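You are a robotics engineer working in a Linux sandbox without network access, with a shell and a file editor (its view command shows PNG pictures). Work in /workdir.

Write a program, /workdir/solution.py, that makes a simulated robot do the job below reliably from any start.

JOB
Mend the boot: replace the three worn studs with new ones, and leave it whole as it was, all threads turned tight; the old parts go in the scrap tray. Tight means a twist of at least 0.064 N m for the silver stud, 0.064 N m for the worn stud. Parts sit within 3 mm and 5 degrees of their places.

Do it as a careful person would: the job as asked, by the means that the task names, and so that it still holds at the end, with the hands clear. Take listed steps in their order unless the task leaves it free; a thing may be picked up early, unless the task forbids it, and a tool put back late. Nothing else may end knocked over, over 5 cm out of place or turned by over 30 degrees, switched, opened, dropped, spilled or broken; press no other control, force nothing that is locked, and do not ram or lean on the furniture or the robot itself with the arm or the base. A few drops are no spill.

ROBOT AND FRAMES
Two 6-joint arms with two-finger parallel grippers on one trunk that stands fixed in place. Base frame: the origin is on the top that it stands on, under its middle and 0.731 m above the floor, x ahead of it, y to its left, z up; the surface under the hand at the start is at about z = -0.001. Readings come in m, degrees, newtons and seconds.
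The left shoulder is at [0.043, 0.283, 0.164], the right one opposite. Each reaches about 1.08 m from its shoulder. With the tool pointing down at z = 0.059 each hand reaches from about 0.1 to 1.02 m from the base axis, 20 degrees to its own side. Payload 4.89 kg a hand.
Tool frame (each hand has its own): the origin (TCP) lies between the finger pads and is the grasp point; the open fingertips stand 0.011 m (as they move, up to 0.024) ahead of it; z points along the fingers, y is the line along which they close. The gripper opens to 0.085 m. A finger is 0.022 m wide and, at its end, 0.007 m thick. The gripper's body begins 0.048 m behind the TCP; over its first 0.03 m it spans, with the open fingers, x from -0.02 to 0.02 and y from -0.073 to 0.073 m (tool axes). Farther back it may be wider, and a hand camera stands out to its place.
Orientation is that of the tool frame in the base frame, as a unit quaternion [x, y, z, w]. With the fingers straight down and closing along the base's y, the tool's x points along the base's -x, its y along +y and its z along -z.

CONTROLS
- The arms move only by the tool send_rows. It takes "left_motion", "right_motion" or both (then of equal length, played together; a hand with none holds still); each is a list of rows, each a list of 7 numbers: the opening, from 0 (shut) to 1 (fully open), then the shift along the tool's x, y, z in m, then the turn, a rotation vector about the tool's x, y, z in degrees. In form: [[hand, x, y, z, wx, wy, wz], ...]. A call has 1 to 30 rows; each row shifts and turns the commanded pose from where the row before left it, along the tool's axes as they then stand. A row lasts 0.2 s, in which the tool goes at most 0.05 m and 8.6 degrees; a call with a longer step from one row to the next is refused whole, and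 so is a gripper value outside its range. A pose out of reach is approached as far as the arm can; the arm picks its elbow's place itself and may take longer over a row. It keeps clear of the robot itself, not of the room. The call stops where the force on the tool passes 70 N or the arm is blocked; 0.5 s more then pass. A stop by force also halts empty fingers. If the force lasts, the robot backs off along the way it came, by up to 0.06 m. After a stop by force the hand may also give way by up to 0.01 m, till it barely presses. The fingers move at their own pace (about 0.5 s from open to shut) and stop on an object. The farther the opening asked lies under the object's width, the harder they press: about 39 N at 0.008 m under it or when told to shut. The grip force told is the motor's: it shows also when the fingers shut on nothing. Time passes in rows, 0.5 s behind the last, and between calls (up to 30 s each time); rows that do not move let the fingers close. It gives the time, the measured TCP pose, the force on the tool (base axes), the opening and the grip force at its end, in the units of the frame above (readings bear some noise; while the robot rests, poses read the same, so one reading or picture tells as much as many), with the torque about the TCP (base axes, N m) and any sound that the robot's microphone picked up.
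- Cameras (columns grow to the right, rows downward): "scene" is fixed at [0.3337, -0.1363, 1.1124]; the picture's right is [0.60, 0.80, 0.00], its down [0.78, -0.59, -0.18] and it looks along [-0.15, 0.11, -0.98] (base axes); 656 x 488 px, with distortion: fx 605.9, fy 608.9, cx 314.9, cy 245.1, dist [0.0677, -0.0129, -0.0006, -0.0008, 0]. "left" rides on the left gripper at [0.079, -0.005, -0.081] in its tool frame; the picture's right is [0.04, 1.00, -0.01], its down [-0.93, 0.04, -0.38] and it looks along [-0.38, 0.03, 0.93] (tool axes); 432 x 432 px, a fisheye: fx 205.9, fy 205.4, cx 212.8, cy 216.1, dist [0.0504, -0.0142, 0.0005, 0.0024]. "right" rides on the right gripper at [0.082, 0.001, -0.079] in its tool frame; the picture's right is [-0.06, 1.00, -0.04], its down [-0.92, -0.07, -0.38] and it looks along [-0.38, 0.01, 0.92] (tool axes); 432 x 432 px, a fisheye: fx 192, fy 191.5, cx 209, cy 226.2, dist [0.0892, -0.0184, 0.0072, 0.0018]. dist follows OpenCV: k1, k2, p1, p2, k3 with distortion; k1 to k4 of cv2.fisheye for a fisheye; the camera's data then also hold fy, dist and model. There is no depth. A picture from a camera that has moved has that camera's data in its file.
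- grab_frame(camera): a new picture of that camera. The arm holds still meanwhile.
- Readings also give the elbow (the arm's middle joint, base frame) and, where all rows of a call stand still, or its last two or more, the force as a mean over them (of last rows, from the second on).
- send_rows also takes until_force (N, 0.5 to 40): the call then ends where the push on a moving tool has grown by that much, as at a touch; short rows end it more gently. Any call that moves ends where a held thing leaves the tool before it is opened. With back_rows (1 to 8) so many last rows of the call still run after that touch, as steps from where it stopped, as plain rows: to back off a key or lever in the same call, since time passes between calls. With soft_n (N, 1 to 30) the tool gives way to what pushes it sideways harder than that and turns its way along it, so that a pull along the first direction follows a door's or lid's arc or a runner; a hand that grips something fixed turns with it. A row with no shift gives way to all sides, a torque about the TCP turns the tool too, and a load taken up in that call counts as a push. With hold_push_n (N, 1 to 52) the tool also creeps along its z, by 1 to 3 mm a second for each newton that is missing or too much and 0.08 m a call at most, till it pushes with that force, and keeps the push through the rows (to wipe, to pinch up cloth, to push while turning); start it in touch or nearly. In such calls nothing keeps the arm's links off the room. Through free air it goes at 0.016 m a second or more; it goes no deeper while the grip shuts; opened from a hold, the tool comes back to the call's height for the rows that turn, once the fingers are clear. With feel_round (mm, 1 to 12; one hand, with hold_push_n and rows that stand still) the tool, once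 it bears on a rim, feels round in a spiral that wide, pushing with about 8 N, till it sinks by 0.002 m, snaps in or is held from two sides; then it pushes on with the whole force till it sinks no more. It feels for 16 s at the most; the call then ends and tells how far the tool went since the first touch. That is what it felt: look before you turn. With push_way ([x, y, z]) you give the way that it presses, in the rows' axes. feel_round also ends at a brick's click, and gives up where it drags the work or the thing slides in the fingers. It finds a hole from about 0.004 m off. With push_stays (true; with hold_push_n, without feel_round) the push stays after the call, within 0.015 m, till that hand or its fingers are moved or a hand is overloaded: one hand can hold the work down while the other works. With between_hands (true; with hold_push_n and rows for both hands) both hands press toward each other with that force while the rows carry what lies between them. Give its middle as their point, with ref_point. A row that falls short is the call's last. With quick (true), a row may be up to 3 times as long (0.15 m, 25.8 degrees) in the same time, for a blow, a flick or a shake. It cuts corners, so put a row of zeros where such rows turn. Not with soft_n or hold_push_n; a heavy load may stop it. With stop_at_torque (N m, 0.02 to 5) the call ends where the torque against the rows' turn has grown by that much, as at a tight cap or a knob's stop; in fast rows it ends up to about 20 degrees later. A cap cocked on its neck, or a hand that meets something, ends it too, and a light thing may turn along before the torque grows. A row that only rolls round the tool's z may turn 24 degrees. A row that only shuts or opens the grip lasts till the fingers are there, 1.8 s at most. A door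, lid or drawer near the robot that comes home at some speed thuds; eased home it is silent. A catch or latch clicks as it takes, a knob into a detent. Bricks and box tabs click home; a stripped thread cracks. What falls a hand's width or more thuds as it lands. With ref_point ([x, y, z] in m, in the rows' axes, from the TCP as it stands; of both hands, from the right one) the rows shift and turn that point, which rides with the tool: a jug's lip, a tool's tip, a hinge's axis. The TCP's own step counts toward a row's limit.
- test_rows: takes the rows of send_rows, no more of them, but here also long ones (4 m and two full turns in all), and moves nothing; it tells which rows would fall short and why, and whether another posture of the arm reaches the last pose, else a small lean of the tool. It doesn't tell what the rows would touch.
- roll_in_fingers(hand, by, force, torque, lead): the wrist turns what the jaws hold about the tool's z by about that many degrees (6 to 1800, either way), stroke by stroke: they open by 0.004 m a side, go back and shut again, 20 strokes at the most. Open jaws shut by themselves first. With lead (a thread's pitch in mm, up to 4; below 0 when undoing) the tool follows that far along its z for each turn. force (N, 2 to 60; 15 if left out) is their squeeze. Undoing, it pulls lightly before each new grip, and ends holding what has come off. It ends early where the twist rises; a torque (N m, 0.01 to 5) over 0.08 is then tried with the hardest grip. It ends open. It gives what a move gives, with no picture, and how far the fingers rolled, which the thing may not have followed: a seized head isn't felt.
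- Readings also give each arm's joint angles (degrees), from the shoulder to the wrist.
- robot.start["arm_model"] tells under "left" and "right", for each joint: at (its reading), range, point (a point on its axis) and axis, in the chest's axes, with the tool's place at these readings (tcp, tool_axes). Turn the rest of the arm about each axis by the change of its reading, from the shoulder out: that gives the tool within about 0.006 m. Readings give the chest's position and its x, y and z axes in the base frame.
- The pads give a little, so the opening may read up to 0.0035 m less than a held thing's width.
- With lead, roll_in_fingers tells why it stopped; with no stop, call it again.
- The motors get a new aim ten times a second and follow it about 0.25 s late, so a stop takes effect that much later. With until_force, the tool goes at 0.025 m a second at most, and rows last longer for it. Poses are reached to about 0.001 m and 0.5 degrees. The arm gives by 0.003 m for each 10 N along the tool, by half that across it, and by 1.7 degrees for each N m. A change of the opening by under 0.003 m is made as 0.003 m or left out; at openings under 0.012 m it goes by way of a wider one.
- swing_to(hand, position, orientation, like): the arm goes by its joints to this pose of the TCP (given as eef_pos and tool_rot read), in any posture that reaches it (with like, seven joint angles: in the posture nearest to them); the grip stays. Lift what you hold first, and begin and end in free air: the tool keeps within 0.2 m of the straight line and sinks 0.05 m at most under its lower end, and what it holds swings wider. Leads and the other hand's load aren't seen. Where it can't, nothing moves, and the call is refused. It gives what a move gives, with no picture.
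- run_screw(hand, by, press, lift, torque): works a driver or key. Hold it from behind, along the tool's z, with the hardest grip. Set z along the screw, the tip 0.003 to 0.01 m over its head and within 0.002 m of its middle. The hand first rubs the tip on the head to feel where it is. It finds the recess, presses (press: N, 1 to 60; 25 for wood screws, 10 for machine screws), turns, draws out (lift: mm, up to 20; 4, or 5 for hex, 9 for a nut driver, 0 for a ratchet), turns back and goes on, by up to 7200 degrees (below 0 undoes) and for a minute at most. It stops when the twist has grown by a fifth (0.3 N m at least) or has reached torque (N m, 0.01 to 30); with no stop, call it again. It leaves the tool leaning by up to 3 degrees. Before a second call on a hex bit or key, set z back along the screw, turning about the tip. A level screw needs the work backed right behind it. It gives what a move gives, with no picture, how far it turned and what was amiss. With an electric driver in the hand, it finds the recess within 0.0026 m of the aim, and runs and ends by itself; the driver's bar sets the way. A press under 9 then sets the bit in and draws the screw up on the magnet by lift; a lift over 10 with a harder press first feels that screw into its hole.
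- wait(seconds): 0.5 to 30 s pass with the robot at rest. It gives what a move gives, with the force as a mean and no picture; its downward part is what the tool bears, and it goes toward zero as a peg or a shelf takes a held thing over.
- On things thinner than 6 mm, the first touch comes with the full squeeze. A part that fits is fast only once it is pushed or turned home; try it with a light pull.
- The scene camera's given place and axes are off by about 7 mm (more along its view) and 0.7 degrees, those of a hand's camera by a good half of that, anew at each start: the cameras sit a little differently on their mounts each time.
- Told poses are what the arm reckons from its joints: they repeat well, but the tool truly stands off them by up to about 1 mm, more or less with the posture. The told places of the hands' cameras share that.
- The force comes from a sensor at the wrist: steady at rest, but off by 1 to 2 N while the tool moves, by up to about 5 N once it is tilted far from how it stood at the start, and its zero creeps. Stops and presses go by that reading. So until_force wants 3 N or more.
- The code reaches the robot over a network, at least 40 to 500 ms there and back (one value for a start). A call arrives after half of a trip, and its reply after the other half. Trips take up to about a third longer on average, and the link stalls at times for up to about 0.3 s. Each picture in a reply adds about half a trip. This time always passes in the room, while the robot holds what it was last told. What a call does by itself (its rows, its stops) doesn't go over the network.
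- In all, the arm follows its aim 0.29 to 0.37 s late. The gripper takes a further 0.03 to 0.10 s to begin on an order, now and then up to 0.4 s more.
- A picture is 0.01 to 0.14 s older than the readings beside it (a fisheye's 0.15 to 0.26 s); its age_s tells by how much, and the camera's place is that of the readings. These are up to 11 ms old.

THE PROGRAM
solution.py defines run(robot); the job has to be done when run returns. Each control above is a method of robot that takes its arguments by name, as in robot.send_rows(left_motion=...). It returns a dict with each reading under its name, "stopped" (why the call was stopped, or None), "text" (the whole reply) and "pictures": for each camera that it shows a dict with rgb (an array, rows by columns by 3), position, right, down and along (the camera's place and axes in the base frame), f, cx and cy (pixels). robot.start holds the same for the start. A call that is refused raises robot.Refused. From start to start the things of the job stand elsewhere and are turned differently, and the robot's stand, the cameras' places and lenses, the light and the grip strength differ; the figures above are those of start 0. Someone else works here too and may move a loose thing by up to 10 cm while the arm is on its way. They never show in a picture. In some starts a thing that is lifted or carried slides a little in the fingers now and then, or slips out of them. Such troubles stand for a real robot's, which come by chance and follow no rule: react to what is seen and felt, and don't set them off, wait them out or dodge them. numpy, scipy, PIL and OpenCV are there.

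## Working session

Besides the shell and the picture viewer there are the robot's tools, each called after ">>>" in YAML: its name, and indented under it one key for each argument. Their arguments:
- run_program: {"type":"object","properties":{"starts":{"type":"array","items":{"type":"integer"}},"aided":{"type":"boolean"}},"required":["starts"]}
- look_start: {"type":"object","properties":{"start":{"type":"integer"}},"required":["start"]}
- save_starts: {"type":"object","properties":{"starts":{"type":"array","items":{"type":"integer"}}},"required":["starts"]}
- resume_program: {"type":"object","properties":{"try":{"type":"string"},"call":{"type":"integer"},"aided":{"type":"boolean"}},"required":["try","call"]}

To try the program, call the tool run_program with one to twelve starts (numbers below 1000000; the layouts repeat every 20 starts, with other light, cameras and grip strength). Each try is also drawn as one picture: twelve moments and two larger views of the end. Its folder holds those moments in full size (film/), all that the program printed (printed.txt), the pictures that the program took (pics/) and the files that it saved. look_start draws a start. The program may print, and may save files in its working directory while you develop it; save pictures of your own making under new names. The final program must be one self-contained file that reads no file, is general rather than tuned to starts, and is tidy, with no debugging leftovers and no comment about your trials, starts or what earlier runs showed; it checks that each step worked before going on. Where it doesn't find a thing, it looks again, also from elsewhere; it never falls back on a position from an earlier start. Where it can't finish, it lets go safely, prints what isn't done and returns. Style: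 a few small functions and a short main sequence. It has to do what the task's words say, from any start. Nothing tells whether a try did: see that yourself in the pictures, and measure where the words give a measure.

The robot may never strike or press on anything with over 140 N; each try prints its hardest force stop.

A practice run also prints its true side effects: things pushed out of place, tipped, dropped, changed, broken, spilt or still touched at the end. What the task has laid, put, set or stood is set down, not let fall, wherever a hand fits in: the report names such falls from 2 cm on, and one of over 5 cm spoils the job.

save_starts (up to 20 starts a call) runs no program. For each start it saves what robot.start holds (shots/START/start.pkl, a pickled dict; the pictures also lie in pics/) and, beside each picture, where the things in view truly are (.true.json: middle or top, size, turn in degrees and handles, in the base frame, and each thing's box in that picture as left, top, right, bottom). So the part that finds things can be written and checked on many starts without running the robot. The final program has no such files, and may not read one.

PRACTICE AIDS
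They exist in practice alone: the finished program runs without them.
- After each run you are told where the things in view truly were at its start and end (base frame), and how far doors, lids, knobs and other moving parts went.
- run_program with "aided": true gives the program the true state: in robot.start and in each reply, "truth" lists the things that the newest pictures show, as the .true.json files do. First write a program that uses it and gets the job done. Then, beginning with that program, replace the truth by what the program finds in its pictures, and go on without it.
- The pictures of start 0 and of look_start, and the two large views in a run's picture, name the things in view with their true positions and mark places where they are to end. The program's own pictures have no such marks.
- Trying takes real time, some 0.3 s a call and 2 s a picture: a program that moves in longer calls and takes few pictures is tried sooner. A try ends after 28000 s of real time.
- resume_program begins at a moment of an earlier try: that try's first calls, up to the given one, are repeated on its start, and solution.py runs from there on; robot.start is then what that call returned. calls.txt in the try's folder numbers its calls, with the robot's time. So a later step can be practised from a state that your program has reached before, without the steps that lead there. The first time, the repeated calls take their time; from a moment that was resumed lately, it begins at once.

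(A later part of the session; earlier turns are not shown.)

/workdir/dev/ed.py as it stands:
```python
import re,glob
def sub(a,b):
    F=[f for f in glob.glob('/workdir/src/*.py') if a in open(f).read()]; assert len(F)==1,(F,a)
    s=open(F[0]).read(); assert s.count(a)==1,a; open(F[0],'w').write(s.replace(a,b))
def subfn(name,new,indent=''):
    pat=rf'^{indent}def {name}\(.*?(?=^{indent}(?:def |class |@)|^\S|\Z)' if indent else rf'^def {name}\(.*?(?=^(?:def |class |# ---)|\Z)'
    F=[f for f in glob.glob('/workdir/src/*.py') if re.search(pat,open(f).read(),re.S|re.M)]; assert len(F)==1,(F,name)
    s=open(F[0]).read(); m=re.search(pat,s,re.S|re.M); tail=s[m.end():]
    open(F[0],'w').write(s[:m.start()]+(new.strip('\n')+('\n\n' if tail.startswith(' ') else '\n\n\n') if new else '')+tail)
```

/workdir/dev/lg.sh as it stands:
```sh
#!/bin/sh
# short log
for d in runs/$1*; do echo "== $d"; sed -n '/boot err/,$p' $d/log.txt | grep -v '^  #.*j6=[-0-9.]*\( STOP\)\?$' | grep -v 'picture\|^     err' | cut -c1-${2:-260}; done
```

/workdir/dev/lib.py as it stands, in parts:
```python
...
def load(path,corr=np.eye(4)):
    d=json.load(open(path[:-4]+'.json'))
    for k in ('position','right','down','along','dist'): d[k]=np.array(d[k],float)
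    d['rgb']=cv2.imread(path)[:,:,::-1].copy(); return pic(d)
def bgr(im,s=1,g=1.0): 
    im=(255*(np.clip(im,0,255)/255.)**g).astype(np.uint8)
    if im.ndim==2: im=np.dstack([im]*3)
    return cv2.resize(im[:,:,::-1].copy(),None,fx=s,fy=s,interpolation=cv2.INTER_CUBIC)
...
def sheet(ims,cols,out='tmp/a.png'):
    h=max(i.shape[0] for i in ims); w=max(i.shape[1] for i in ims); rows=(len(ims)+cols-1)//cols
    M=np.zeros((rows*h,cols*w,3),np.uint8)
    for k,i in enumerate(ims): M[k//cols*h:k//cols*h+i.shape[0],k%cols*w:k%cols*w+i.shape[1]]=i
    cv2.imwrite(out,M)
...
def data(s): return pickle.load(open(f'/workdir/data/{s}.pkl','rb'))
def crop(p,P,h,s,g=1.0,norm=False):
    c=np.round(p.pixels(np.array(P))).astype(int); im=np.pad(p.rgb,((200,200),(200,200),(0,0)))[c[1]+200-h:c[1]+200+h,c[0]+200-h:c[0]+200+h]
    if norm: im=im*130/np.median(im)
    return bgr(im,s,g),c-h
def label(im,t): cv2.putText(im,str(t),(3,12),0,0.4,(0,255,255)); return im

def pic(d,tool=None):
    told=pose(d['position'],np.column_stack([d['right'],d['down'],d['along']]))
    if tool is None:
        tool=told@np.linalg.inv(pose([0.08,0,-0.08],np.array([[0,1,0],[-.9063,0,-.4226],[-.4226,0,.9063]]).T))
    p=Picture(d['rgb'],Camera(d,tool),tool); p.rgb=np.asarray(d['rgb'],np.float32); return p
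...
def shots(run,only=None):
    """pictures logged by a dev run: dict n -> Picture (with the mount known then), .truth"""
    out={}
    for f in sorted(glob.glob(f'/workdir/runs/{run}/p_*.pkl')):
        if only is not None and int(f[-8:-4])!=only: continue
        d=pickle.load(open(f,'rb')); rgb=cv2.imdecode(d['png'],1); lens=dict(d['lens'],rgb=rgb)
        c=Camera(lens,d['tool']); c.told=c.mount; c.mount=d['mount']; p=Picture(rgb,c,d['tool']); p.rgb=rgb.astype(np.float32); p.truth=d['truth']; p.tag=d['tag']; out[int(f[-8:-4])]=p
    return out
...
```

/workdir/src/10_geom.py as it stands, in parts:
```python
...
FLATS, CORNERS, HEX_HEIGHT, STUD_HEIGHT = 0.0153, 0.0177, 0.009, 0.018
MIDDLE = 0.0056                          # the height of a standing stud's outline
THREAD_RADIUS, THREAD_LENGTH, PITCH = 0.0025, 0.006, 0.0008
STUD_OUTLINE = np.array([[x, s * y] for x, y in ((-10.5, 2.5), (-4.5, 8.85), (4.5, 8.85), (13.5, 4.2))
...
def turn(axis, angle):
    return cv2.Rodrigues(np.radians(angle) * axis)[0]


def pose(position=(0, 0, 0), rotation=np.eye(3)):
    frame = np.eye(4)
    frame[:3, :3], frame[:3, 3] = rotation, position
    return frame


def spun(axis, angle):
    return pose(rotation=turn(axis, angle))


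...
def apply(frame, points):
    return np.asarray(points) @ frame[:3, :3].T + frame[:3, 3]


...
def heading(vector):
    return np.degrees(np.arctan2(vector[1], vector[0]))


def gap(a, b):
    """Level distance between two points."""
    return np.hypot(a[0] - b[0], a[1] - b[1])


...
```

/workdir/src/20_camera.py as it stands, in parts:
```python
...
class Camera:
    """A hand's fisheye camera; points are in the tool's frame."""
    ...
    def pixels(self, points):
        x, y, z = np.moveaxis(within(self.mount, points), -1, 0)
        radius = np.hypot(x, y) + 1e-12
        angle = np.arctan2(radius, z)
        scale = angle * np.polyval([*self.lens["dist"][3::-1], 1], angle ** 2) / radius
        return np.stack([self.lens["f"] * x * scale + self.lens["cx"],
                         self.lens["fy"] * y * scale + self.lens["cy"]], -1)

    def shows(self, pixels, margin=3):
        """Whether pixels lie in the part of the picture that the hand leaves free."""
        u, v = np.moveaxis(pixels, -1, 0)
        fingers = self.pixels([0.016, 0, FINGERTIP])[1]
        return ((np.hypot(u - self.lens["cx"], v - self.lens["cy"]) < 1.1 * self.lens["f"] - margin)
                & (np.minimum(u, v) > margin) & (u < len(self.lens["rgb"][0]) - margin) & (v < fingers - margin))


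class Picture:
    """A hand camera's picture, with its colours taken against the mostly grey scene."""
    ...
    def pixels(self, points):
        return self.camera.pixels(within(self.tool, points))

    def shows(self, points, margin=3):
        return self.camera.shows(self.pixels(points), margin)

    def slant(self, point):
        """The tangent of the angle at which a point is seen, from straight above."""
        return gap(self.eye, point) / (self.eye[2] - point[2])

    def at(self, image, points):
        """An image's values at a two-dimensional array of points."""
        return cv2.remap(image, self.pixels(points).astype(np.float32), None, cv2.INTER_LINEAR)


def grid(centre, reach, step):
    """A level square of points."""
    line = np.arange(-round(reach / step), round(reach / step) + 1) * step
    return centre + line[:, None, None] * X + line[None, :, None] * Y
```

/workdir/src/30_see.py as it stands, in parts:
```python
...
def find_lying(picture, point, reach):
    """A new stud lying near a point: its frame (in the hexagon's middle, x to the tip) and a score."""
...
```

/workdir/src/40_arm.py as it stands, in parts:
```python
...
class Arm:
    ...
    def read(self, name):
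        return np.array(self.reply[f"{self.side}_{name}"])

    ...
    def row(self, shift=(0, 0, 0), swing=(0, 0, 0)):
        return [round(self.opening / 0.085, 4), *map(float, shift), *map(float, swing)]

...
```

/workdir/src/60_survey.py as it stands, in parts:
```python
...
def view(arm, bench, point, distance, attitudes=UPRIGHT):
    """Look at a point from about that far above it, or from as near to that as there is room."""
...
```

>>> run_program:
  starts: [2,0,10,19,22,17]
  aided: true

```text
start 2: the program ran to its end; ended at 89 s after 48 calls; force stops 0; side effects: none; picture: runs/023_start2/film.png
truly, at the start (base frame, m): silver stud middle [0.137, -0.179, 0.006], turned 25.0 degrees; silver stud middle [0.272, 0.164, 0.152], turned -91.0 degrees; silver stud middle [0.221, 0.038, 0.152], turned -91.0 degrees; silver stud middle [0.196, -0.208, 0.023], turned -155.0 degrees; silver stud middle [0.257, -0.276, 0.006], turned 9.0 degrees; silver stud middle [0.27, -0.022, 0.152], turned -91.0 degrees; worn stud middle [0.231, 0.164, 0.152], turned -91.0 degrees; worn stud middle [0.279, 0.037, 0.152], turned -91.0 degrees; worn stud middle [0.224, -0.022, 0.152], turned -91.0 degrees; scrap tray top [0.302, -0.155, 0.003], turned -85.0 degrees; rugby boot middle [0.251, 0.066, 0.072], turned -91.0 degrees
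truly, at the end (base frame, m): silver stud middle [0.137, -0.179, 0.006], turned 25.0 degrees; silver stud middle [0.272, 0.164, 0.152], turned -91.0 degrees; silver stud middle [0.221, 0.038, 0.152], turned -91.0 degrees; silver stud middle [0.196, -0.208, 0.023], turned -155.0 degrees; silver stud middle [0.474, 0.215, 0.01], turned 135.0 degrees; silver stud middle [0.27, -0.022, 0.152], turned -91.0 degrees; worn stud middle [0.231, 0.164, 0.152], turned -91.0 degrees; worn stud middle [0.279, 0.037, 0.152], turned -91.0 degrees; worn stud middle [0.224, -0.022, 0.152], turned -91.0 degrees; scrap tray top [0.302, -0.155, 0.003], turned -85.0 degrees; scrap tray middle [0.302, -0.155, 0.01], turned -85.0 degrees; rugby boot middle [0.251, 0.066, 0.072], turned -91.0 degrees; stud block middle [0.196, -0.208, 0.008], turned -90.0 degrees

start 0: the program ran to its end; ended at 606 s after 353 calls; force stops 0; side effects: none; picture: runs/023_start0/film.png
truly, at the start (base frame, m): silver stud middle [0.16, -0.243, 0.006], turned -74.0 degrees; silver stud middle [0.302, 0.173, 0.152], turned -87.0 degrees; silver stud middle [0.258, 0.045, 0.152], turned -87.0 degrees; silver stud middle [0.248, -0.186, 0.023], turned -38.0 degrees; silver stud middle [0.154, -0.125, 0.006], turned -16.0 degrees; silver stud middle [0.31, -0.013, 0.152], turned -87.0 degrees; worn stud middle [0.261, 0.171, 0.152], turned -87.0 degrees; worn stud middle [0.316, 0.047, 0.152], turned -87.0 degrees; worn stud middle [0.264, -0.015, 0.152], turned -87.0 degrees; scrap tray top [0.386, -0.136, 0.003], turned -119.0 degrees; rugby boot middle [0.286, 0.074, 0.072], turned -87.0 degrees
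truly, at the end (base frame, m): silver stud middle [0.449, -0.018, 0.006], turned 100.0 degrees; silver stud middle [0.302, 0.173, 0.152], turned -87.0 degrees; silver stud middle [0.258, 0.045, 0.152], turned -87.0 degrees; silver stud middle [0.248, -0.186, 0.023], turned -38.0 degrees; silver stud middle [0.154, -0.125, 0.006], turned -16.0 degrees; silver stud middle [0.31, -0.013, 0.152], turned -87.0 degrees; worn stud middle [0.261, 0.171, 0.152], turned -87.0 degrees; worn stud middle [0.316, 0.047, 0.152], turned -87.0 degrees; worn stud middle [0.264, -0.015, 0.152], turned -87.0 degrees; scrap tray top [0.386, -0.136, 0.003], turned -119.0 degrees; scrap tray middle [0.386, -0.136, 0.01], turned -119.0 degrees; rugby boot middle [0.286, 0.074, 0.072], turned -87.0 degrees; stud block middle [0.248, -0.186, 0.008], turned -102.0 degrees

start 10: the program ran to its end; ended at 342 s after 201 calls; force stops 0; side effects: none; picture: runs/023_start10/film.png
truly, at the start (base frame, m): silver stud middle [0.085, -0.153, 0.005], turned -149.0 degrees; silver stud middle [0.203, 0.116, 0.151], turned -86.0 degrees; silver stud middle [0.163, -0.013, 0.151], turned -86.0 degrees; silver stud middle [0.141, -0.26, 0.021], turned 48.0 degrees; silver stud middle [0.084, -0.113, 0.005], turned 71.0 degrees; silver stud middle [0.216, -0.069, 0.151], turned -86.0 degrees; worn stud middle [0.162, 0.113, 0.151], turned -86.0 degrees; worn stud middle [0.221, -0.009, 0.151], turned -86.0 degrees; worn stud middle [0.17, -0.073, 0.151], turned -86.0 degrees; scrap tray top [0.272, -0.252, 0.001], turned -85.0 degrees; scrap tray middle [0.272, -0.252, 0.008], turned -85.0 degrees
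truly, at the end (base frame, m): silver stud middle [0.455, -0.006, 0.006], turned 32.0 degrees; silver stud middle [0.203, 0.116, 0.151], turned -86.0 degrees; silver stud middle [0.163, -0.013, 0.151], turned -86.0 degrees; silver stud middle [0.141, -0.26, 0.021], turned 48.0 degrees; silver stud middle [0.084, -0.113, 0.005], turned 71.0 degrees; silver stud middle [0.216, -0.069, 0.151], turned -86.0 degrees; worn stud middle [0.162, 0.113, 0.151], turned -86.0 degrees; worn stud middle [0.221, -0.009, 0.151], turned -86.0 degrees; worn stud middle [0.17, -0.073, 0.151], turned -86.0 degrees; scrap tray top [0.272, -0.252, 0.001], turned -85.0 degrees; rugby boot middle [0.19, 0.017, 0.071], turned -86.0 degrees; scrap tray middle [0.272, -0.252, 0.008], turned -85.0 degrees; stud block middle [0.141, -0.26, 0.006], turned -83.0 degrees

start 19: the program ran to its end; ended at 184 s after 107 calls; force stops 0; side effects: none; picture: runs/023_start19/film.png
truly, at the start (base frame, m): silver stud middle [0.247, -0.3, 0.004], turned -16.0 degrees; silver stud middle [0.291, 0.173, 0.149], turned -87.0 degrees; silver stud middle [0.248, 0.044, 0.149], turned -87.0 degrees; silver stud middle [0.268, -0.191, 0.02], turned -34.0 degrees; silver stud middle [0.144, -0.201, 0.004], turned 144.0 degrees; silver stud middle [0.301, -0.013, 0.149], turned -87.0 degrees; worn stud middle [0.25, 0.17, 0.149], turned -87.0 degrees; worn stud middle [0.306, 0.047, 0.149], turned -87.0 degrees; worn stud middle [0.255, -0.016, 0.149], turned -87.0 degrees; scrap tray top [0.369, -0.156, 0.0], turned -64.0 degrees; rugby boot middle [0.276, 0.074, 0.07], turned -87.0 degrees
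truly, at the end (base frame, m): silver stud middle [0.446, -0.008, 0.004], turned 53.0 degrees; silver stud middle [0.291, 0.173, 0.149], turned -87.0 degrees; silver stud middle [0.248, 0.044, 0.149], turned -87.0 degrees; silver stud middle [0.268, -0.191, 0.02], turned -34.0 degrees; silver stud middle [0.144, -0.201, 0.004], turned 144.0 degrees; silver stud middle [0.301, -0.013, 0.149], turned -87.0 degrees; worn stud middle [0.25, 0.17, 0.149], turned -87.0 degrees; worn stud middle [0.306, 0.047, 0.149], turned -87.0 degrees; worn stud middle [0.255, -0.016, 0.149], turned -87.0 degrees; scrap tray top [0.369, -0.156, 0.0], turned -64.0 degrees; scrap tray middle [0.369, -0.156, 0.007], turned -64.0 degrees; stud block middle [0.268, -0.191, 0.005], turned -76.0 degrees; rugby boot middle [0.276, 0.074, 0.07], turned -87.0 degrees

start 22: the program ran to its end; ended at 569 s after 334 calls; force stops 0; side effects: none; picture: runs/023_start22/film.png
truly, at the start (base frame, m): silver stud middle [0.137, -0.179, 0.006], turned 25.0 degrees; silver stud middle [0.272, 0.164, 0.152], turned -91.0 degrees; silver stud middle [0.221, 0.038, 0.152], turned -91.0 degrees; silver stud middle [0.196, -0.208, 0.023], turned -155.0 degrees; silver stud middle [0.257, -0.276, 0.006], turned 9.0 degrees; silver stud middle [0.27, -0.022, 0.152], turned -91.0 degrees; worn stud middle [0.231, 0.164, 0.152], turned -91.0 degrees; worn stud middle [0.279, 0.037, 0.152], turned -91.0 degrees; worn stud middle [0.224, -0.022, 0.152], turned -91.0 degrees; scrap tray top [0.302, -0.155, 0.003], turned -85.0 degrees; rugby boot middle [0.251, 0.066, 0.072], turned -91.0 degrees
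truly, at the end (base frame, m): silver stud middle [0.137, -0.179, 0.006], turned 25.0 degrees; silver stud middle [0.272, 0.164, 0.152], turned -91.0 degrees; silver stud middle [0.221, 0.038, 0.152], turned -91.0 degrees; silver stud middle [0.196, -0.208, 0.023], turned -155.0 degrees; silver stud middle [0.441, -0.016, 0.006], turned 78.0 degrees; silver stud middle [0.27, -0.022, 0.152], turned -91.0 degrees; worn stud middle [0.231, 0.164, 0.152], turned -91.0 degrees; worn stud middle [0.279, 0.037, 0.152], turned -91.0 degrees; worn stud middle [0.224, -0.022, 0.152], turned -91.0 degrees; scrap tray top [0.302, -0.155, 0.003], turned -85.0 degrees; scrap tray middle [0.302, -0.155, 0.01], turned -85.0 degrees; rugby boot middle [0.251, 0.066, 0.072], turned -91.0 degrees; stud block middle [0.196, -0.208, 0.008], turned -90.0 degrees

start 17: the program ran to its end; ended at 471 s after 254 calls; force stops 0; side effects: none; picture: runs/023_start17/film.png
truly, at the start (base frame, m): silver stud middle [0.184, -0.322, 0.002], turned 47.0 degrees; silver stud middle [0.345, 0.078, 0.148], turned -98.0 degrees; silver stud middle [0.279, -0.04, 0.148], turned -98.0 degrees; silver stud middle [0.271, -0.273, 0.019], turned -134.0 degrees; silver stud middle [0.183, -0.091, 0.002], turned -121.0 degrees; silver stud middle [0.32, -0.106, 0.148], turned -98.0 degrees; worn stud middle [0.305, 0.084, 0.148], turned -98.0 degrees; worn stud middle [0.337, -0.048, 0.148], turned -98.0 degrees; worn stud middle [0.274, -0.1, 0.148], turned -98.0 degrees; scrap tray top [0.374, -0.291, -0.001], turned -71.0 degrees; rugby boot middle [0.312, -0.016, 0.068], turned -98.0 degrees
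truly, at the end (base frame, m): silver stud middle [0.447, -0.015, 0.002], turned 84.0 degrees; silver stud middle [0.345, 0.078, 0.148], turned -98.0 degrees; silver stud middle [0.279, -0.04, 0.148], turned -98.0 degrees; silver stud middle [0.271, -0.273, 0.019], turned -134.0 degrees; silver stud middle [0.183, -0.091, 0.002], turned -121.0 degrees; silver stud middle [0.32, -0.106, 0.148], turned -98.0 degrees; worn stud middle [0.305, 0.084, 0.148], turned -98.0 degrees; worn stud middle [0.274, -0.1, 0.148], turned -98.0 degrees; scrap tray top [0.374, -0.291, -0.001], turned -71.0 degrees; rugby boot middle [0.312, -0.016, 0.068], turned -98.0 degrees; scrap tray middle [0.374, -0.291, 0.006], turned -71.0 degrees; stud block middle [0.271, -0.273, 0.004], turned -80.0 degrees
```

```bash
cd /workdir && dev/lg.sh 023 200 | grep -v 'examine \[\|^  File\|^    ' | sed 's/RES //; s/0\.0//g; s/True/T/'
```

```text
== runs/023_start0
[0, 3, 4] boot err [ 002 -003 -004]
  pick  yaw 0 touch 00947452886265264
  width 177
60 0 C 0.6 [192, 177, 177] 177 19.1 T
20 012 B 0.4 [177] 177 19.1 T
25 0 B 0.6 [18] 18 18.7 T
20 0 A 0.6 [177] 177 19.8 T
20 0 C 0.6 [195, 177, 177] 177 19.3 T
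30 012 A 0.4 [177] 177 16.5 T
20 0 B 0.7 [153] 153 18.7 False
flung [ 028 -055  0.    ]
skip 60
  pick  yaw -180 touch 008474528862652646
  width 177
skip 25
  pick  yaw -180 touch 008474528862652646
  width 177
  #168 t=299.2/217 l3  p=[0.4494, -081, 256] F=[0.17, -0.7, -0.13] Tz=3 w=177 gf=4.1 j6=-44.0 STOP >> stopped in row 3 (left hand): the held thing left the tool; the commanded pose is now 
20 012 C 0.7 [192, 177, 177] 177 17.0 T
skip 30
  pick  yaw -180 touch 007474528862652652
  width 177
skip 25
  pick  yaw -180 touch 008474528862652646
  width 177
skip 60
  pick  yaw -180 touch 010474528862652668
  width 171
skip 30
  pick  yaw -180 touch 00947452886265264
  width 177
skip 30
  pick  yaw -180 touch 007474528862652652
  width 177
skip 25
  pick  yaw -180 touch 007474528862652652
  width 177
skip 60
  pick  yaw -180 touch 00947452886265264
  width 171
skip 60
  pick  yaw -180 touch 010474528862652668
  width 171
skip 60
  pick  yaw -180 touch 00947452886265264
  width 189
skip 25
  pick  yaw -180 touch 010474528862652668
  width 177
20 012 A 0.6 [18] 18 18.4 T
skip 25
  pick  yaw -180 touch 007474528862652652
  width 177
skip 30
  pick  yaw -180 touch 006474528862652658
  width 177
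skip 30
  pick  yaw -180 touch 007474528862652652
  width 177
real 432.8332870006561
== runs/023_start10
[0, 3, 4] boot err [ 002 -002 -001]
  pick  yaw -180 touch 004513993603057903
  width 176
skip 30
  pick  yaw -180 touch 0045139936030579725
  width 176
20 012 A 0.5 [179] 179 22.1 T
skip 25
  pick  yaw -180 touch 00651399360305796
  width 176
skip 25
  pick  yaw -180 touch 003513993603057909
  width 173
skip 60
  pick  yaw -180 touch 007513993603057885
  width 173
skip 30
  pick  yaw -180 touch 007513993603057885
  width 176
skip 60
  pick  yaw -180 touch 009513993603057908
  width 176
20 012 B 0.3 [176] 176 17.8 T
skip 30
  pick  yaw -180 touch 005513993603057966
  width 176
skip 30
  pick  yaw -180 touch 007513993603057885
  width 176
20 0 C 0.3 [192, 176, 176] 176 19.3 T
skip 60
  pick  yaw -180 touch 005513993603057966
  width 176
  #201 t=341.8/253 l6  p=[0.4506, -198, 455] F=[0.96, -1, 0.45] Tz=1 w=125 gf= j6=-44.8 STOP >> stopped in row 6 (left hand): the held thing left the tool; the commanded pose is now 
Traceback (most recent call last):
<run_path>.Setback: stopped in row 6 (left hand): the held thing left the tool; the commanded pose is now the measured one

== runs/023_start17
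[0, 3, 4] boot err [-007 -004 -004]
  pick  yaw -180 touch 003161729869319979
  width 176
30 012 B 0.5 [164] 164 19.4 T
skip 60
  pick  yaw -180 touch 005161729869320002
  width 176
25 0 B 0.4 [176] 176 19.2 T
30 012 C 0.3 [196, 176, 176] 176 17.0 T
30 0 B 0.3 [176] 176 18.9 T
skip 60
  pick  yaw -180 touch 004161729869320008
  width 172
30 012 A 0.2 [172] 164 18.8 T
25 012 A 0.3 [176] 176 17.9 T
25 012 B 0.3 [176] 176 19.0 T
20 012 B 0.4 [176] 176 19.3 T
20 0 B 0.4 [176] 176 19.6 T
25 0 C 0.1 [196, 176, 176] 176 18.8 T
20 0 A 0.4 [176] 176 18.4 T
25 0 A 0.3 [176] 176 17.0 T
30 0 C 0.3 [196, 176, 176] 176 17.7 T
  #235 t=438.8/302 l3  p=[0.4453, -065, 212] F=[-1.03, -2.04, 2.22] Tz=9 w=176 gf=19.7 j6=-72.1 STOP >> stopped in row 3 (left hand): the held thing left the tool; the commanded pose is no
20 0 C 0.4 [196, 176, 176] 176 20.6 T
20 012 A 0.2 [176] 176 17.2 T
lost
real 325.17594361305237
== runs/023_start19
[0, 3, 4] boot err [ 007  0.     -014]
  pick  yaw -180 touch 02010757306168988
  width 176
skip 60
  pick  yaw -180 touch 018107573061689891
  width 176
skip 60
  pick  yaw -180 touch 02010757306168988
  width 176
20 0 C 2.1 [192, 153, 153] 153 20.6 T
25 012 B 2.0 [155] 155 18.5 False
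flung [118 071 0.    ]
lost
real 134.27526831626892
== runs/023_start2
[0, 3, 4] boot err [ 001 -002 -01 ]
  pick  yaw -180 touch 008975844083995675
  width 177
  #48 t=89.3/66 l17  p=[0.4491, -194, 0.106] F=[-0.2, -0.4, -0.1] Tz= w=109 gf= j6=-64.9 STOP >> stopped in row 15 (left hand): the held thing left the tool; the commanded pose is now the 
Traceback (most recent call last):
<run_path>.Setback: stopped in row 15 (left hand): the held thing left the tool; the commanded pose is now the measured one

== runs/023_start22
[0, 3, 4] boot err [-001  005 -009]
  pick  yaw -180 touch 008075016962621161
  width 175
20 012 A 0.8 [175] 175 22.1 T
60 0 B 0.4 [175] 175 17.7 T
30 012 B 0.7 [175] 175 17.5 T
20 0 A 0.6 [175] 175 22.5 T
25 0 C 0.6 [195, 175, 175] 175 21.9 T
25 0 A 0.6 [175] 175 21.6 T
skip 60
  pick  yaw -180 touch 007075016962621167
  width 175
60 012 A 0.6 [175] 175 21.1 T
30 0 C 0.7 [195, 175, 175] 175 21.9 T
skip 60
  pick  yaw -180 touch 007075016962621167
  width 175
25 012 B 0.5 [175] 175 17.6 T
60 012 B 0.4 [175] 175 18.0 T
60 0 A 0.4 [175] 175 21.1 T
20 0 B 0.6 [175] 175 18.2 T
25 0 B 0.6 [175] 175 17.0 T
  #235 t=411.5/294 l3  p=[0.4475, -076, 248] F=[-0.93, -0.89, 2.84] Tz=1 w=175 gf=7.3 j6=-74.8 STOP >> stopped in row 3 (left hand): the held thing left the tool; the commanded pose is now
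25 012 C 0.3 [195, 175, 175] 175 21.2 T
30 012 C 0.4 [195, 175, 175] 175 22.5 T
20 012 C 0.5 [191, 175, 175] 175 22.4 T
25 012 A 0.4 [175] 175 22.7 T
30 0 B 0.7 [175] 175 17.1 T
30 0 A 0.6 [175] 175 22.4 T
20 012 B 0.6 [175] 175 20.3 T
  #318 t=544.2/386 l3  p=[0.445, -066, 25] F=[-0.67, -0.99, 2.56] Tz=-3 w=175 gf=2.9 j6=-76.8 STOP >> stopped in row 3 (left hand): the held thing left the tool; the commanded pose is now 
20 0 C 0.7 [195, 175, 175] 175 22.8 T
30 012 A 0.7 [175] 175 21.4 T
real 402.83039355278015
```

```bash
cd /workdir && for s in 0 10 17 19 22; do grep -h 'examine \[' runs/023_start$s/log.txt | awk '{printf "%s/%s/%s ", $(NF-2),$(NF-1),$NF}'; echo; grep picture runs/023_start$s/log.txt | tail -1; done; python3 - <<'E'
exec(open('dev/lib.py').read())
ims=[]
for s in (0,10,17,19,22):
    P=shots(f'023_start{s}')
    for n in list(P)[-4:]:
        p=P[n]; t=min((t for t in p.truth if t['name']=='silver stud'),key=lambda t:gap(t['centre'],[0.45,0]))
        F,sc=find_lying(p,np.array(t['centre']),0.009)
        ims.append(label(crop(p,t['centre'],30,4,0.8)[0],f"{s}:{n} y{t['yaw']} t{t['tilt']} est{heading(F[:3,0]):.0f} {sc:.2f}"))
sheet(ims,8)
E
```

```text
-74/0.74/0.01 79/0.77/0.01 81/0.76/0.01 73/0.64/0.03 79/0.73/0.01 79/0.74/0.0 79/0.73/0.01 95/0.61/0.02 106/0.61/0.03 106/0.6/0.02 106/0.6/0.03 111/0.59/0.02 108/0.61/0.03 106/0.6/0.03 111/0.57/0.04 109/0.58/0.03 104/0.58/0.03 99/0.6/0.04 105/0.6/0.04 89/0.59/0.02 108/0.6/0.03 108/0.61/0.04 108/0.58/0.02 103/0.57/0.03 110/0.59/0.02 
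  #343 picture examine
-150/0.7/0.01 105/0.71/0.01 110/0.62/0.03 114/0.63/0.02 107/0.63/0.03 107/0.63/0.03 107/0.63/0.04 110/0.62/0.03 105/0.63/0.03 111/0.66/0.01 107/0.67/0.0 108/0.62/0.03 112/0.62/0.04 
  #194 picture examine
46/0.7/0.01 75/0.53/0.01 87/0.65/0.02 93/0.58/0.02 94/0.63/0.02 92/0.64/0.01 90/0.62/0.01 72/0.55/0.01 81/0.65/0.01 81/0.65/0.01 81/0.7/0.01 81/0.67/0.01 82/0.67/0.01 79/0.66/0.01 81/0.57/0.01 81/0.69/0.0 81/0.7/0.01 83/0.56/0.02 89/0.52/0.03 
  #254 picture examine
-17/0.76/0.0 87/0.63/0.03 99/0.63/0.03 83/0.63/0.0 56/0.6/0.05 41/0.52/0.02 
  #107 picture examine
9/0.77/0.01 82/0.67/0.01 80/0.65/0.02 81/0.71/0.01 82/0.65/0.02 81/0.69/0.0 81/0.69/0.0 82/0.71/0.0 75/0.69/0.01 79/0.65/0.0 81/0.7/0.01 81/0.69/0.01 80/0.68/0.01 79/0.69/0.02 78/0.71/0.0 78/0.71/0.01 80/0.67/0.01 80/0.71/0.0 80/0.7/0.01 80/0.7/0.0 80/0.72/0.02 78/0.69/0.01 79/0.64/0.01 77/0.71/0.0 78/0.72/0.01 
  #326 picture examine
```

View /workdir/tmp/a.png

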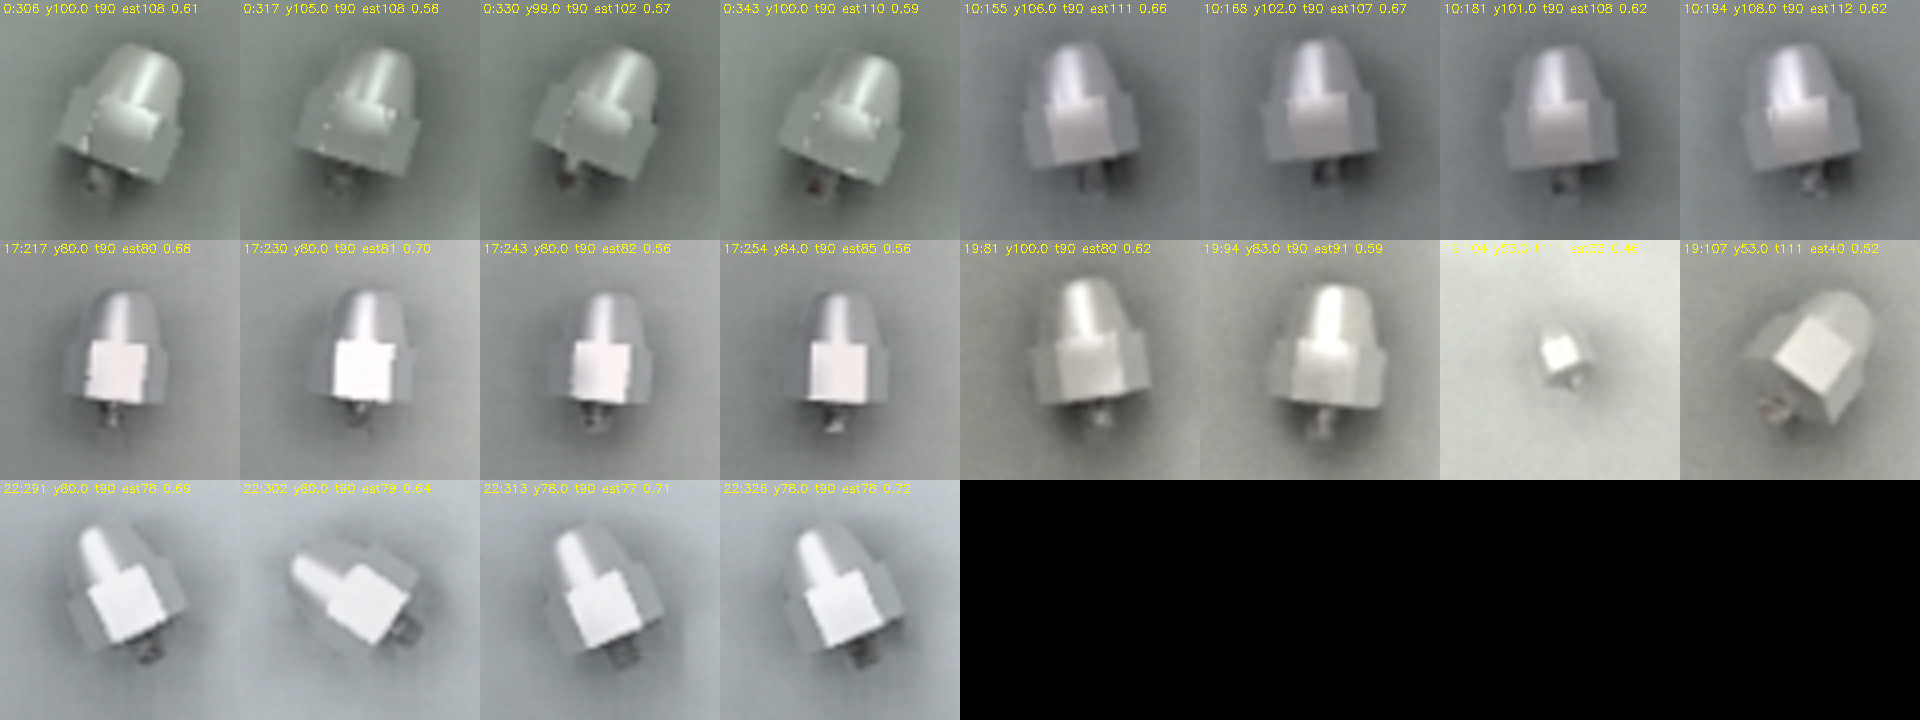

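View /workdir/runs/023_start2/film.png

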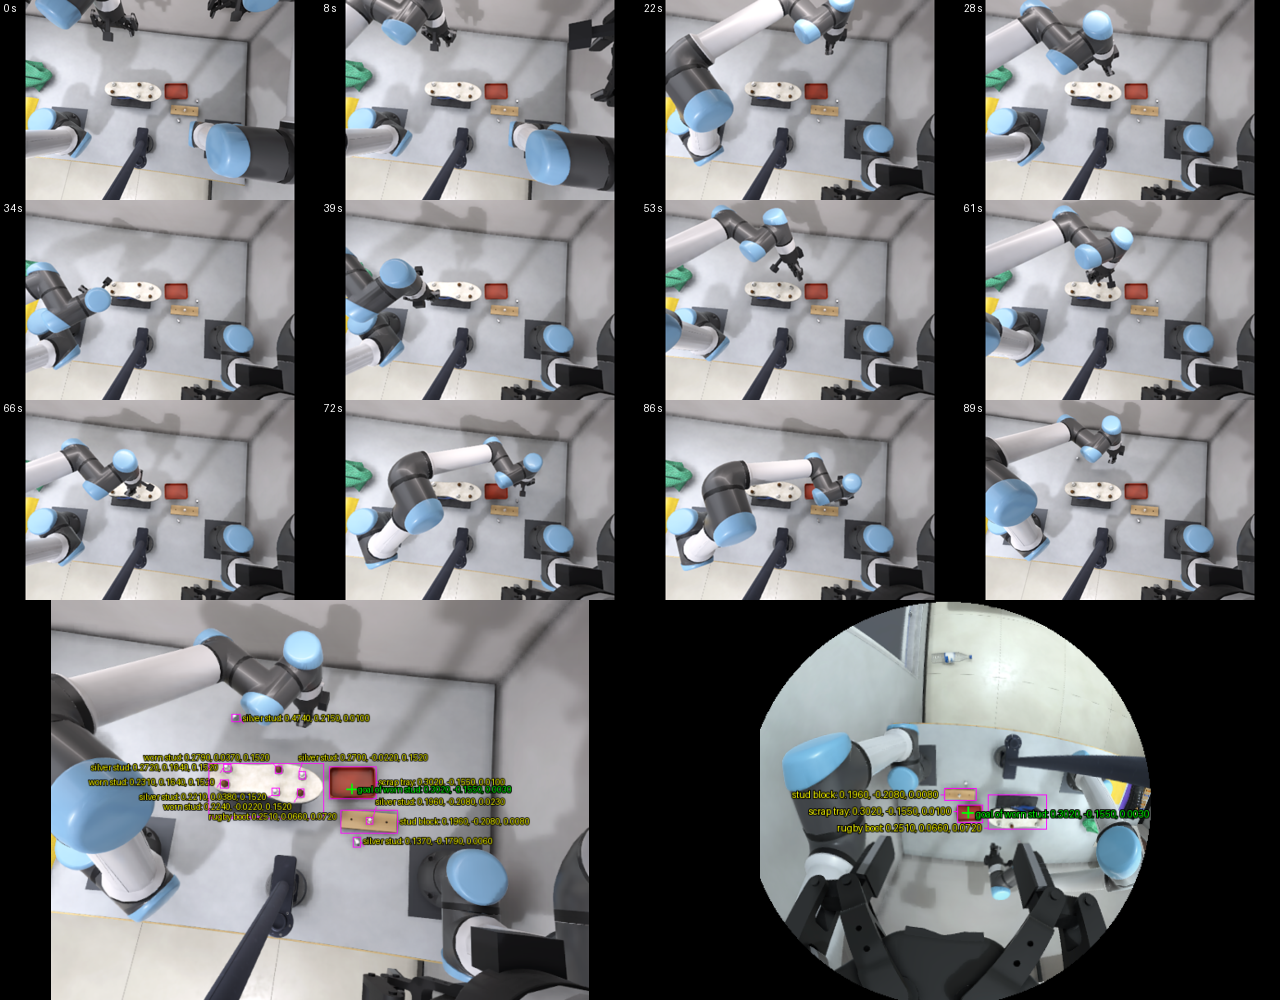

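```bash
cd /workdir && cat > dev/mkset.py <<'E'
exec(open('dev/lib.py').read())
S=[]
def add(name,p,T):
    for t in T or []:
        if t['name'].endswith('stud') and t['centre'][2]<0.1 and t['tilt']>30 and p.slant(t['centre'])<0.35 and p.eye[2]-t['centre'][2]<0.21 and p.shows(np.array(t['centre']),20):
            S.append((name,dict(p.camera.lens,rgb=cv2.imencode('.png',p.rgb.astype(np.uint8))[1]),p.tool,p.camera.mount,t))
for s in range(20):
    for k,(tag,d,tool,T) in enumerate(data(s)['pics']):
        if tag=='lying': add(f'd{s}:{k}',pic(d,tool),T)
for r in sorted(glob.glob('runs/0[2-9]*')):
    if int(r[5:8])<21: continue
    for n,p in shots(r[5:]).items():
        if p.tag.startswith('examine'): add(f'{r[6:8]}s{r[14:]}:{n}',p,p.truth)
pickle.dump(S,open('data/lying.pkl','wb')); print(len(S))
E
cat >> dev/lib.py <<'E'
def lyingset():
    for name,lens,tool,mount,t in pickle.load(open('/workdir/data/lying.pkl','rb')):
        rgb=cv2.imdecode(lens['rgb'],1); c=Camera(dict(lens,rgb=rgb),tool); c.mount=mount; p=Picture(rgb,c,tool); p.rgb=rgb.astype(np.float32); yield name,p,t
def rect(p,F,h=0.018,n=80,z=0):
    im=p.at(p.rgb,apply(F,grid(z*Z,h,h/n))); return bgr(im*120/np.median(im))
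E
python3 dev/mkset.py; cat > tmp/l.py <<'E'
exec(open('dev/lib.py').read())
E=[];acc=0;ims=[]
for name,p,t in lyingset():
    if t['tilt']>100 or p.slant(t['centre'])>0.1: continue
    F,sc=find_lying(p,np.array(t['centre']),0.006); row=[sc,heading(F[:3,0])-t['yaw']]
    for pw,xa,xb in ((2,-0.007,0.006),(1,-0.007,0.006),(2,-0.007,0.002),(2,-0.006,-0.003)):
        G=F
        for it in range(2):
            L=grid(0.005*Z,0.012,0.0003); im=cv2.GaussianBlur(p.at(p.light,apply(G,L)),(0,0),1.5); gx,gy=np.gradient(im); g=gx+1j*gy
            m=(L[...,0]>xa)&(L[...,0]<xb)&(abs(L[...,1])<0.01)
            d=np.degrees(np.angle((abs(g)**pw*np.exp(4j*np.angle(g)))[m].sum()))/4; G=G@spun(Z,d)
        row.append(heading(G[:3,0])-t['yaw'])
    E.append(row); T=pose(F[:3,3],turn(Z,t['yaw'])); im=rect(p,T,0.018,180).astype(float); acc=acc+im
    l=im.mean(2); ims.append(np.hypot(*np.gradient(l)))
E=np.array(E); E[:,1:]=(E[:,1:]+180)%360-180
print(len(E),np.percentile(E[:,0],[0,5,50])); print(np.percentile(abs(E[:,1:]),[50,90,97,100],axis=0).T)
A=(acc/len(E)).astype(np.uint8); B=bgr(np.mean(ims,0)*80)
for im in (A,B):
    for k in range(0,361,20): im[k,:6]=255; im[:6,k]=255
sheet([cv2.resize(i,None,fx=2,fy=2) for i in (A,B)],2)
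E
python3 tmp/l.py
```

```text
176
162 [0.4685 0.5721 0.666 ]
[[  1.       7.      11.51   133.    ]
 [  1.1107   3.0163   4.6402 178.3252]
 [  1.1476   2.7903   4.177  176.8282]
 [  1.2348   3.1785   4.5069 174.8507]
 [  1.3165   3.5378   5.9453 169.0767]]
```

View /workdir/tmp/a.png

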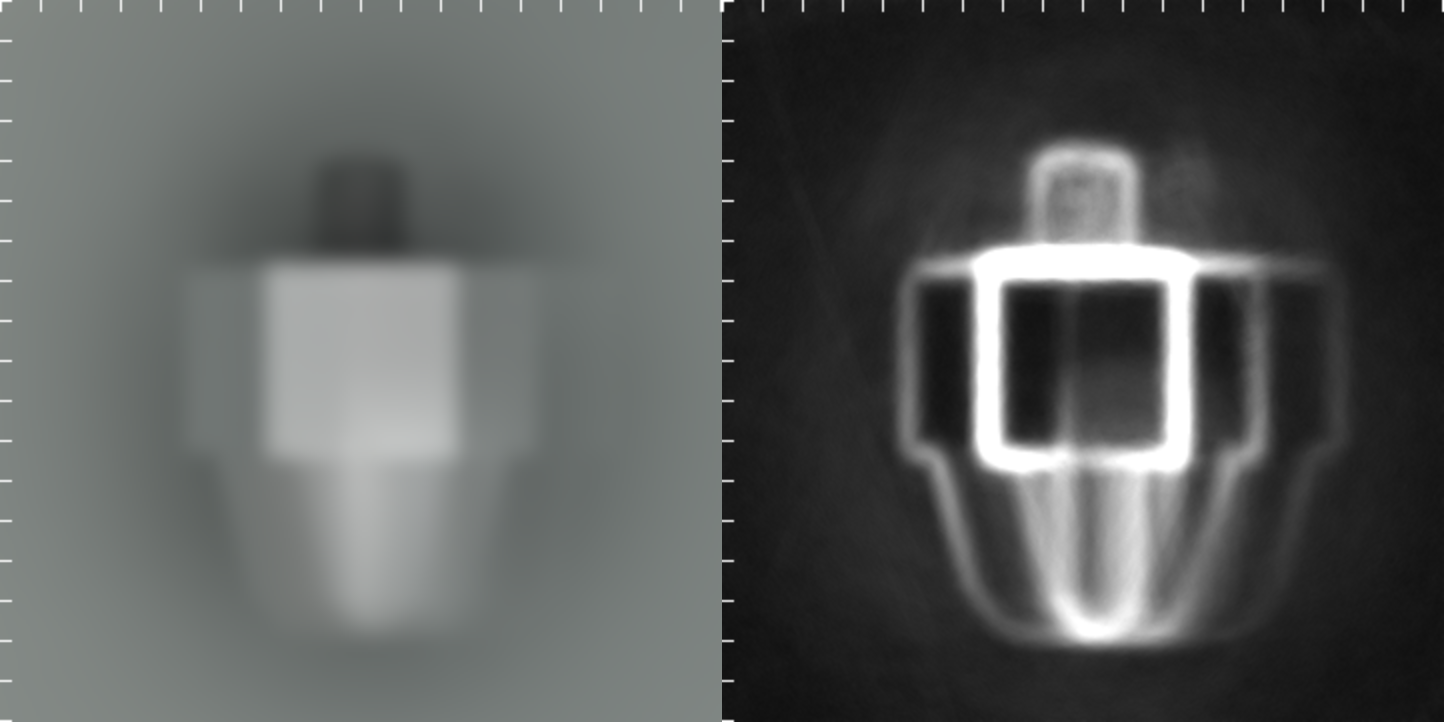

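```bash
cd /workdir && cat > tmp/l.py <<'E'
exec(open('dev/lib.py').read())
import time
def stud_edges(pitch):
    a, b, h, r = CORNERS / 4, FLATS / 2, HEX_HEIGHT / 2, THREAD_RADIUS
    foot, tip = -h - THREAD_LENGTH, STUD_HEIGHT - h
    flank = [((h, a, b), (-h, a, b)), ((h, 2 * a, 0), (-h, 2 * a, 0)), ((-h, a, b), (-h, 2 * a, 0)), ((-h, 0, b), (-h, a, b)), ((h, 0, b), (h, a, b)),
             ((-h, a, -b), (-h, 2 * a, 0)),
             ((-h, r, 0), (foot, r, 0)), ((h, 0.0074, 0), (tip-0.001, 0.0048, 0)), ((tip,0.003,0.002),(tip,0,0.003))]
    E=np.array(flank); E=np.vstack([E,E*(1-2*Y)]); return E@turn(Y,pitch).T
def field(p,point,c,hp,sg):
    im=p.light-hp*cv2.GaussianBlur(p.light,(0,0),2.5)
    im=cv2.GaussianBlur(im,(0,0),sg); gv,gu=np.gradient(im); g=gu+1j*gv
    f=g*g/(abs(g)**2+c*c); return np.dstack([f.real,f.imag]).astype(np.float32)
def fit(p,f,E,places,yaws):
    P=[];T=[]
    for a,b in E:
        n=max(2,int(gap(a,b)/0.0011)); P+=list(np.linspace(a,b,n+2)[1:-1]); T+=[(b-a)*0.01]*n
    P=np.array(P);T=np.array(T); S=[]
    for y in yaws:
        R=turn(Z,y); Q=P@R.T; m=places.mean(0); t=(p.pixels(m+Q+T@R.T)-p.pixels(m+Q))@[1,1j]; t=-(t/abs(t))**2
        v=p.at(f,places[:,None]+Q); S.append((v[...,0]*t.real+v[...,1]*t.imag).mean(1))
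    i,j=np.unravel_index(np.argmax(S),np.shape(S)); return pose(places[j],turn(Z,yaws[i])),S[i][j]
def fl(p,point,reach,c,hp,sg,pitch=0):
    f=field(p,point,c,hp,sg); E=stud_edges(pitch)
    F,_=fit(p,f,E,grid(point,reach,0.0008).reshape(-1,3),np.arange(0,360,8))
    return fit(p,f,E,grid(F[:3,3],0.0008,0.0001).reshape(-1,3),heading(F[:3,0])+np.arange(-8,9))
if __name__=='__main__' and len(sys.argv)>1:
  S=[x for x in lyingset() if x[2]['tilt']<100]
  for par in eval(sys.argv[1]):
    E=[];B=[]
    for k,(name,p,t) in enumerate(S):
        c=np.array(t['centre']); F,sc=fl(p,c,0.005,*par) if par else find_lying(p,c,0.005)
        e=turn(Z,-t['yaw'])@(F[:3,3]-c); E.append([sc,(heading(F[:3,0])-t['yaw']+180)%360-180,e[0]*1000+1.5,e[1]*1000,p.slant(c),name[0]=='d'])
        if k%4==0:
            q=c+turn(Z,k*50)@X*0.03; B.append((fl(p,q,0.005,*par) if par else find_lying(p,q,0.005))[1])
    E=np.array(E); st=E[:,4]<0.1
    print(par,'score',np.percentile(E[st,0],[0,5,50]).round(2),'bg',np.percentile(B,[50,90,100]).round(2),'yaw',np.percentile(abs(E[st,1]),[50,90,97,100]),'lat',np.percentile(abs(E[st&(E[:,5]==0),3]),[50,90,100]).round(1),'ax',np.percentile(E[st&(E[:,5]==0),2],[0,50,100]).round(1),'slant bad',(abs(E[~st,1])>10).sum(),(~st).sum(),flush=True)
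E
python3 tmp/l.py "[(),(0.01,0,0.6),(0.02,0,0.6)]" & python3 tmp/l.py "[(0.01,1,0.6),(0.005,1,0.8),(0.02,1,0.5)]"; wait
```

```text
(0.01, 1, 0.6) score [0.3  0.41 0.59] bg [0.08 0.14 0.37] yaw [  1.   2. 179. 180.] lat [0.3 0.7 2.4] ax [-1.  -0.1  1.1] slant bad 1 13
() score [0.4  0.56 0.66] bg [0.1  0.22 0.48] yaw [  1.     7.9   16.34 162.  ] lat [0.4 4.2 5.3] ax [-1.6  0.1  1.3] slant bad 3 13
(0.005, 1, 0.8) score [0.34 0.45 0.61] bg [0.11 0.19 0.44] yaw [  1.    2.9 179.  180. ] lat [0.3 0.8 2.4] ax [-1.  -0.   1.1] slant bad 1 13
(0.01, 0, 0.6) score [0.35 0.49 0.65] bg [0.14 0.22 0.35] yaw [  1.  177.9 180.  180. ] lat [0.3 0.8 1.3] ax [-1.2  0.1  1.1] slant bad 2 13
(0.02, 1, 0.5) score [0.26 0.34 0.54] bg [0.04 0.1  0.29] yaw [  0.5    2.   178.17 179.  ] lat [0.3 0.7 2.3] ax [-1.  -0.1  1.1] slant bad 0 13
(0.02, 0, 0.6) score [0.3  0.44 0.61] bg [0.08 0.15 0.32] yaw [  1. 177. 180. 180.] lat [0.3 0.8 1.3] ax [-1.1  0.1  1.1] slant bad 0 13
```

```bash
cd /workdir && python3 - <<'E'
exec(open('dev/ed.py').read())
subfn('find_lying','''
def stud_lines(pitch):
    """Points on the edges that a lying stud shows from above, and the edges' directions there."""
    a, b, h, r = CORNERS / 4, FLATS / 2, HEX_HEIGHT / 2, THREAD_RADIUS
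    foot, tip = -h - THREAD_LENGTH, STUD_HEIGHT - h
    flank = np.array([((h, a, b), (-h, a, b)), ((h, 2 * a, 0), (-h, 2 * a, 0)), ((h, 0, b), (h, a, b)),
                      ((-h, 0, b), (-h, a, b)), ((-h, a, b), (-h, 2 * a, 0)), ((-h, a, -b), (-h, 2 * a, 0)),
                      ((-h, r, 0), (foot, r, 0)), ((h, 0.0074, 0), (tip - 0.001, 0.0048, 0)),
                      ((tip, 0.003, 0.002), (tip, 0, 0.003))]) @ turn(Y, pitch).T
    return np.array([(point, (end - start) / 100) for start, end in [*flank, *flank * (1 - 2 * Y)]
                     for point in np.linspace(start, end, int(gap(start, end) / 0.0011) + 2)[1:-1]]).swapaxes(0, 1)


def fit_stud(picture, pitch, places, yaws):
    """The score and the frame, among places and yaws, in which the picture's grain best follows a stud's edges."""
    slope = np.dstack(np.gradient(cv2.GaussianBlur(picture.light - cv2.GaussianBlur(picture.light, (0, 0), 2.5) / 2,
                                                   (0, 0), 0.6))) @ [1j, 1]
    grain = np.complex64(slope ** 2 / (np.abs(slope) ** 2 + 0.012 ** 2))[..., None].view(np.float32)
    lines, scores = stud_lines(pitch), []
    for yaw in yaws:
        points, ways = lines @ turn(Z, yaw).T
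        way = (picture.pixels(places[0] + points + ways) - picture.pixels(places[0] + points)) @ [1, 1j]
        along = -(picture.at(grain, places[:, None] + points) @ [1, 1j] * (np.abs(way) / way) ** 2).real
        ends = np.outer([0.0065, 0.0085, -0.0065, -0.0085], turn(Z, yaw) @ X)
        brighter_tip = np.tanh(picture.at(picture.light + picture.warm, places[:, None] + ends) @ [2, 2, -2, -2])
        scores.append(along.mean(axis=1) + 0.08 * brighter_tip)
    i, j = np.unravel_index(np.argmax(scores), np.shape(scores))
    return scores[i][j], pose(places[j], turn(Z, yaws[i]))


def find_lying(picture, point, reach):
    """A stud lying near a point: a score, its level frame (in the hexagon's middle, x to the tip) and its pitch."""
    _, rough = fit_stud(picture, 0, grid(point, reach, 0.0008).reshape(-1, 3), np.arange(0, 360, 8))
    places, yaws = grid(rough[:3, 3], 0.003, 0.0002).reshape(-1, 3), heading(rough[:3, 0]) + np.arange(-9, 10, 1.5)
    return max(((*fit_stud(picture, pitch, places, yaws), pitch) for pitch in (0, TIPPED)), key=lambda fit: fit[0])
''')
sub("THREAD_RADIUS, THREAD_LENGTH, PITCH =","TIPPED = 21                              # how far a lying stud may tip on to its cone\nTHREAD_RADIUS, THREAD_LENGTH, PITCH =")
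E
cat > tmp/l.py <<'E'
exec(open('dev/lib.py').read())
import time
E=[];B=[];ims=[];t0=time.time()
for k,(name,p,t) in enumerate(lyingset()):
    c=np.array(t['centre']); sc,F,pitch=find_lying(p,c,0.008)
    e=turn(Z,-t['yaw'])@(F[:3,3]-c); E.append([sc,(heading(F[:3,0])-t['yaw']+180)%360-180,e[0]*1000+1.5,e[1]*1000,p.slant(c),name[0]=='d'])
    if abs(E[-1][1])>5 or sc<0.5 or pitch or t['tilt']!=90 or (name[0]!='d' and abs(e[1])>0.0015):
        ims.append(label(rect(p,F),f"{name} {sc:.2f} {pitch} t{t['tilt']}")); cv2.putText(ims[-1],f"dy{E[-1][1]:.0f} sl{p.slant(c):.2f}",(3,155),0,0.4,(0,255,255))
    if k%4==0: B.append(find_lying(p,c+turn(Z,k*50)@X*0.035,0.008)[0])
E=np.array(E); st=E[:,4]<0.1
print('score',np.percentile(E[st,0],[0,5,50]).round(2),'bg',np.sort(B)[-5:].round(2),'yaw',np.percentile(abs(E[st,1]),[50,90,97,100]),'lat',np.percentile(abs(E[st&(E[:,5]==0),3]),[50,90,100]).round(1),'ax',np.percentile(E[st&(E[:,5]==0),2],[0,50,100]).round(1),'slant bad',(abs(E[~st,1])>10).sum(),(~st).sum(),(time.time()-t0)/len(E))
sheet(ims,8)
E
python3 tmp/l.py
```

```text
score [0.46 0.57 0.71] bg [0.27 0.27 0.3  0.46 0.51] yaw [0.5 1.5 2.5 3.5] lat [0.3 0.8 1.2] ax [-1.   0.   1.1] slant bad 0 13 0.2333742298863151
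```

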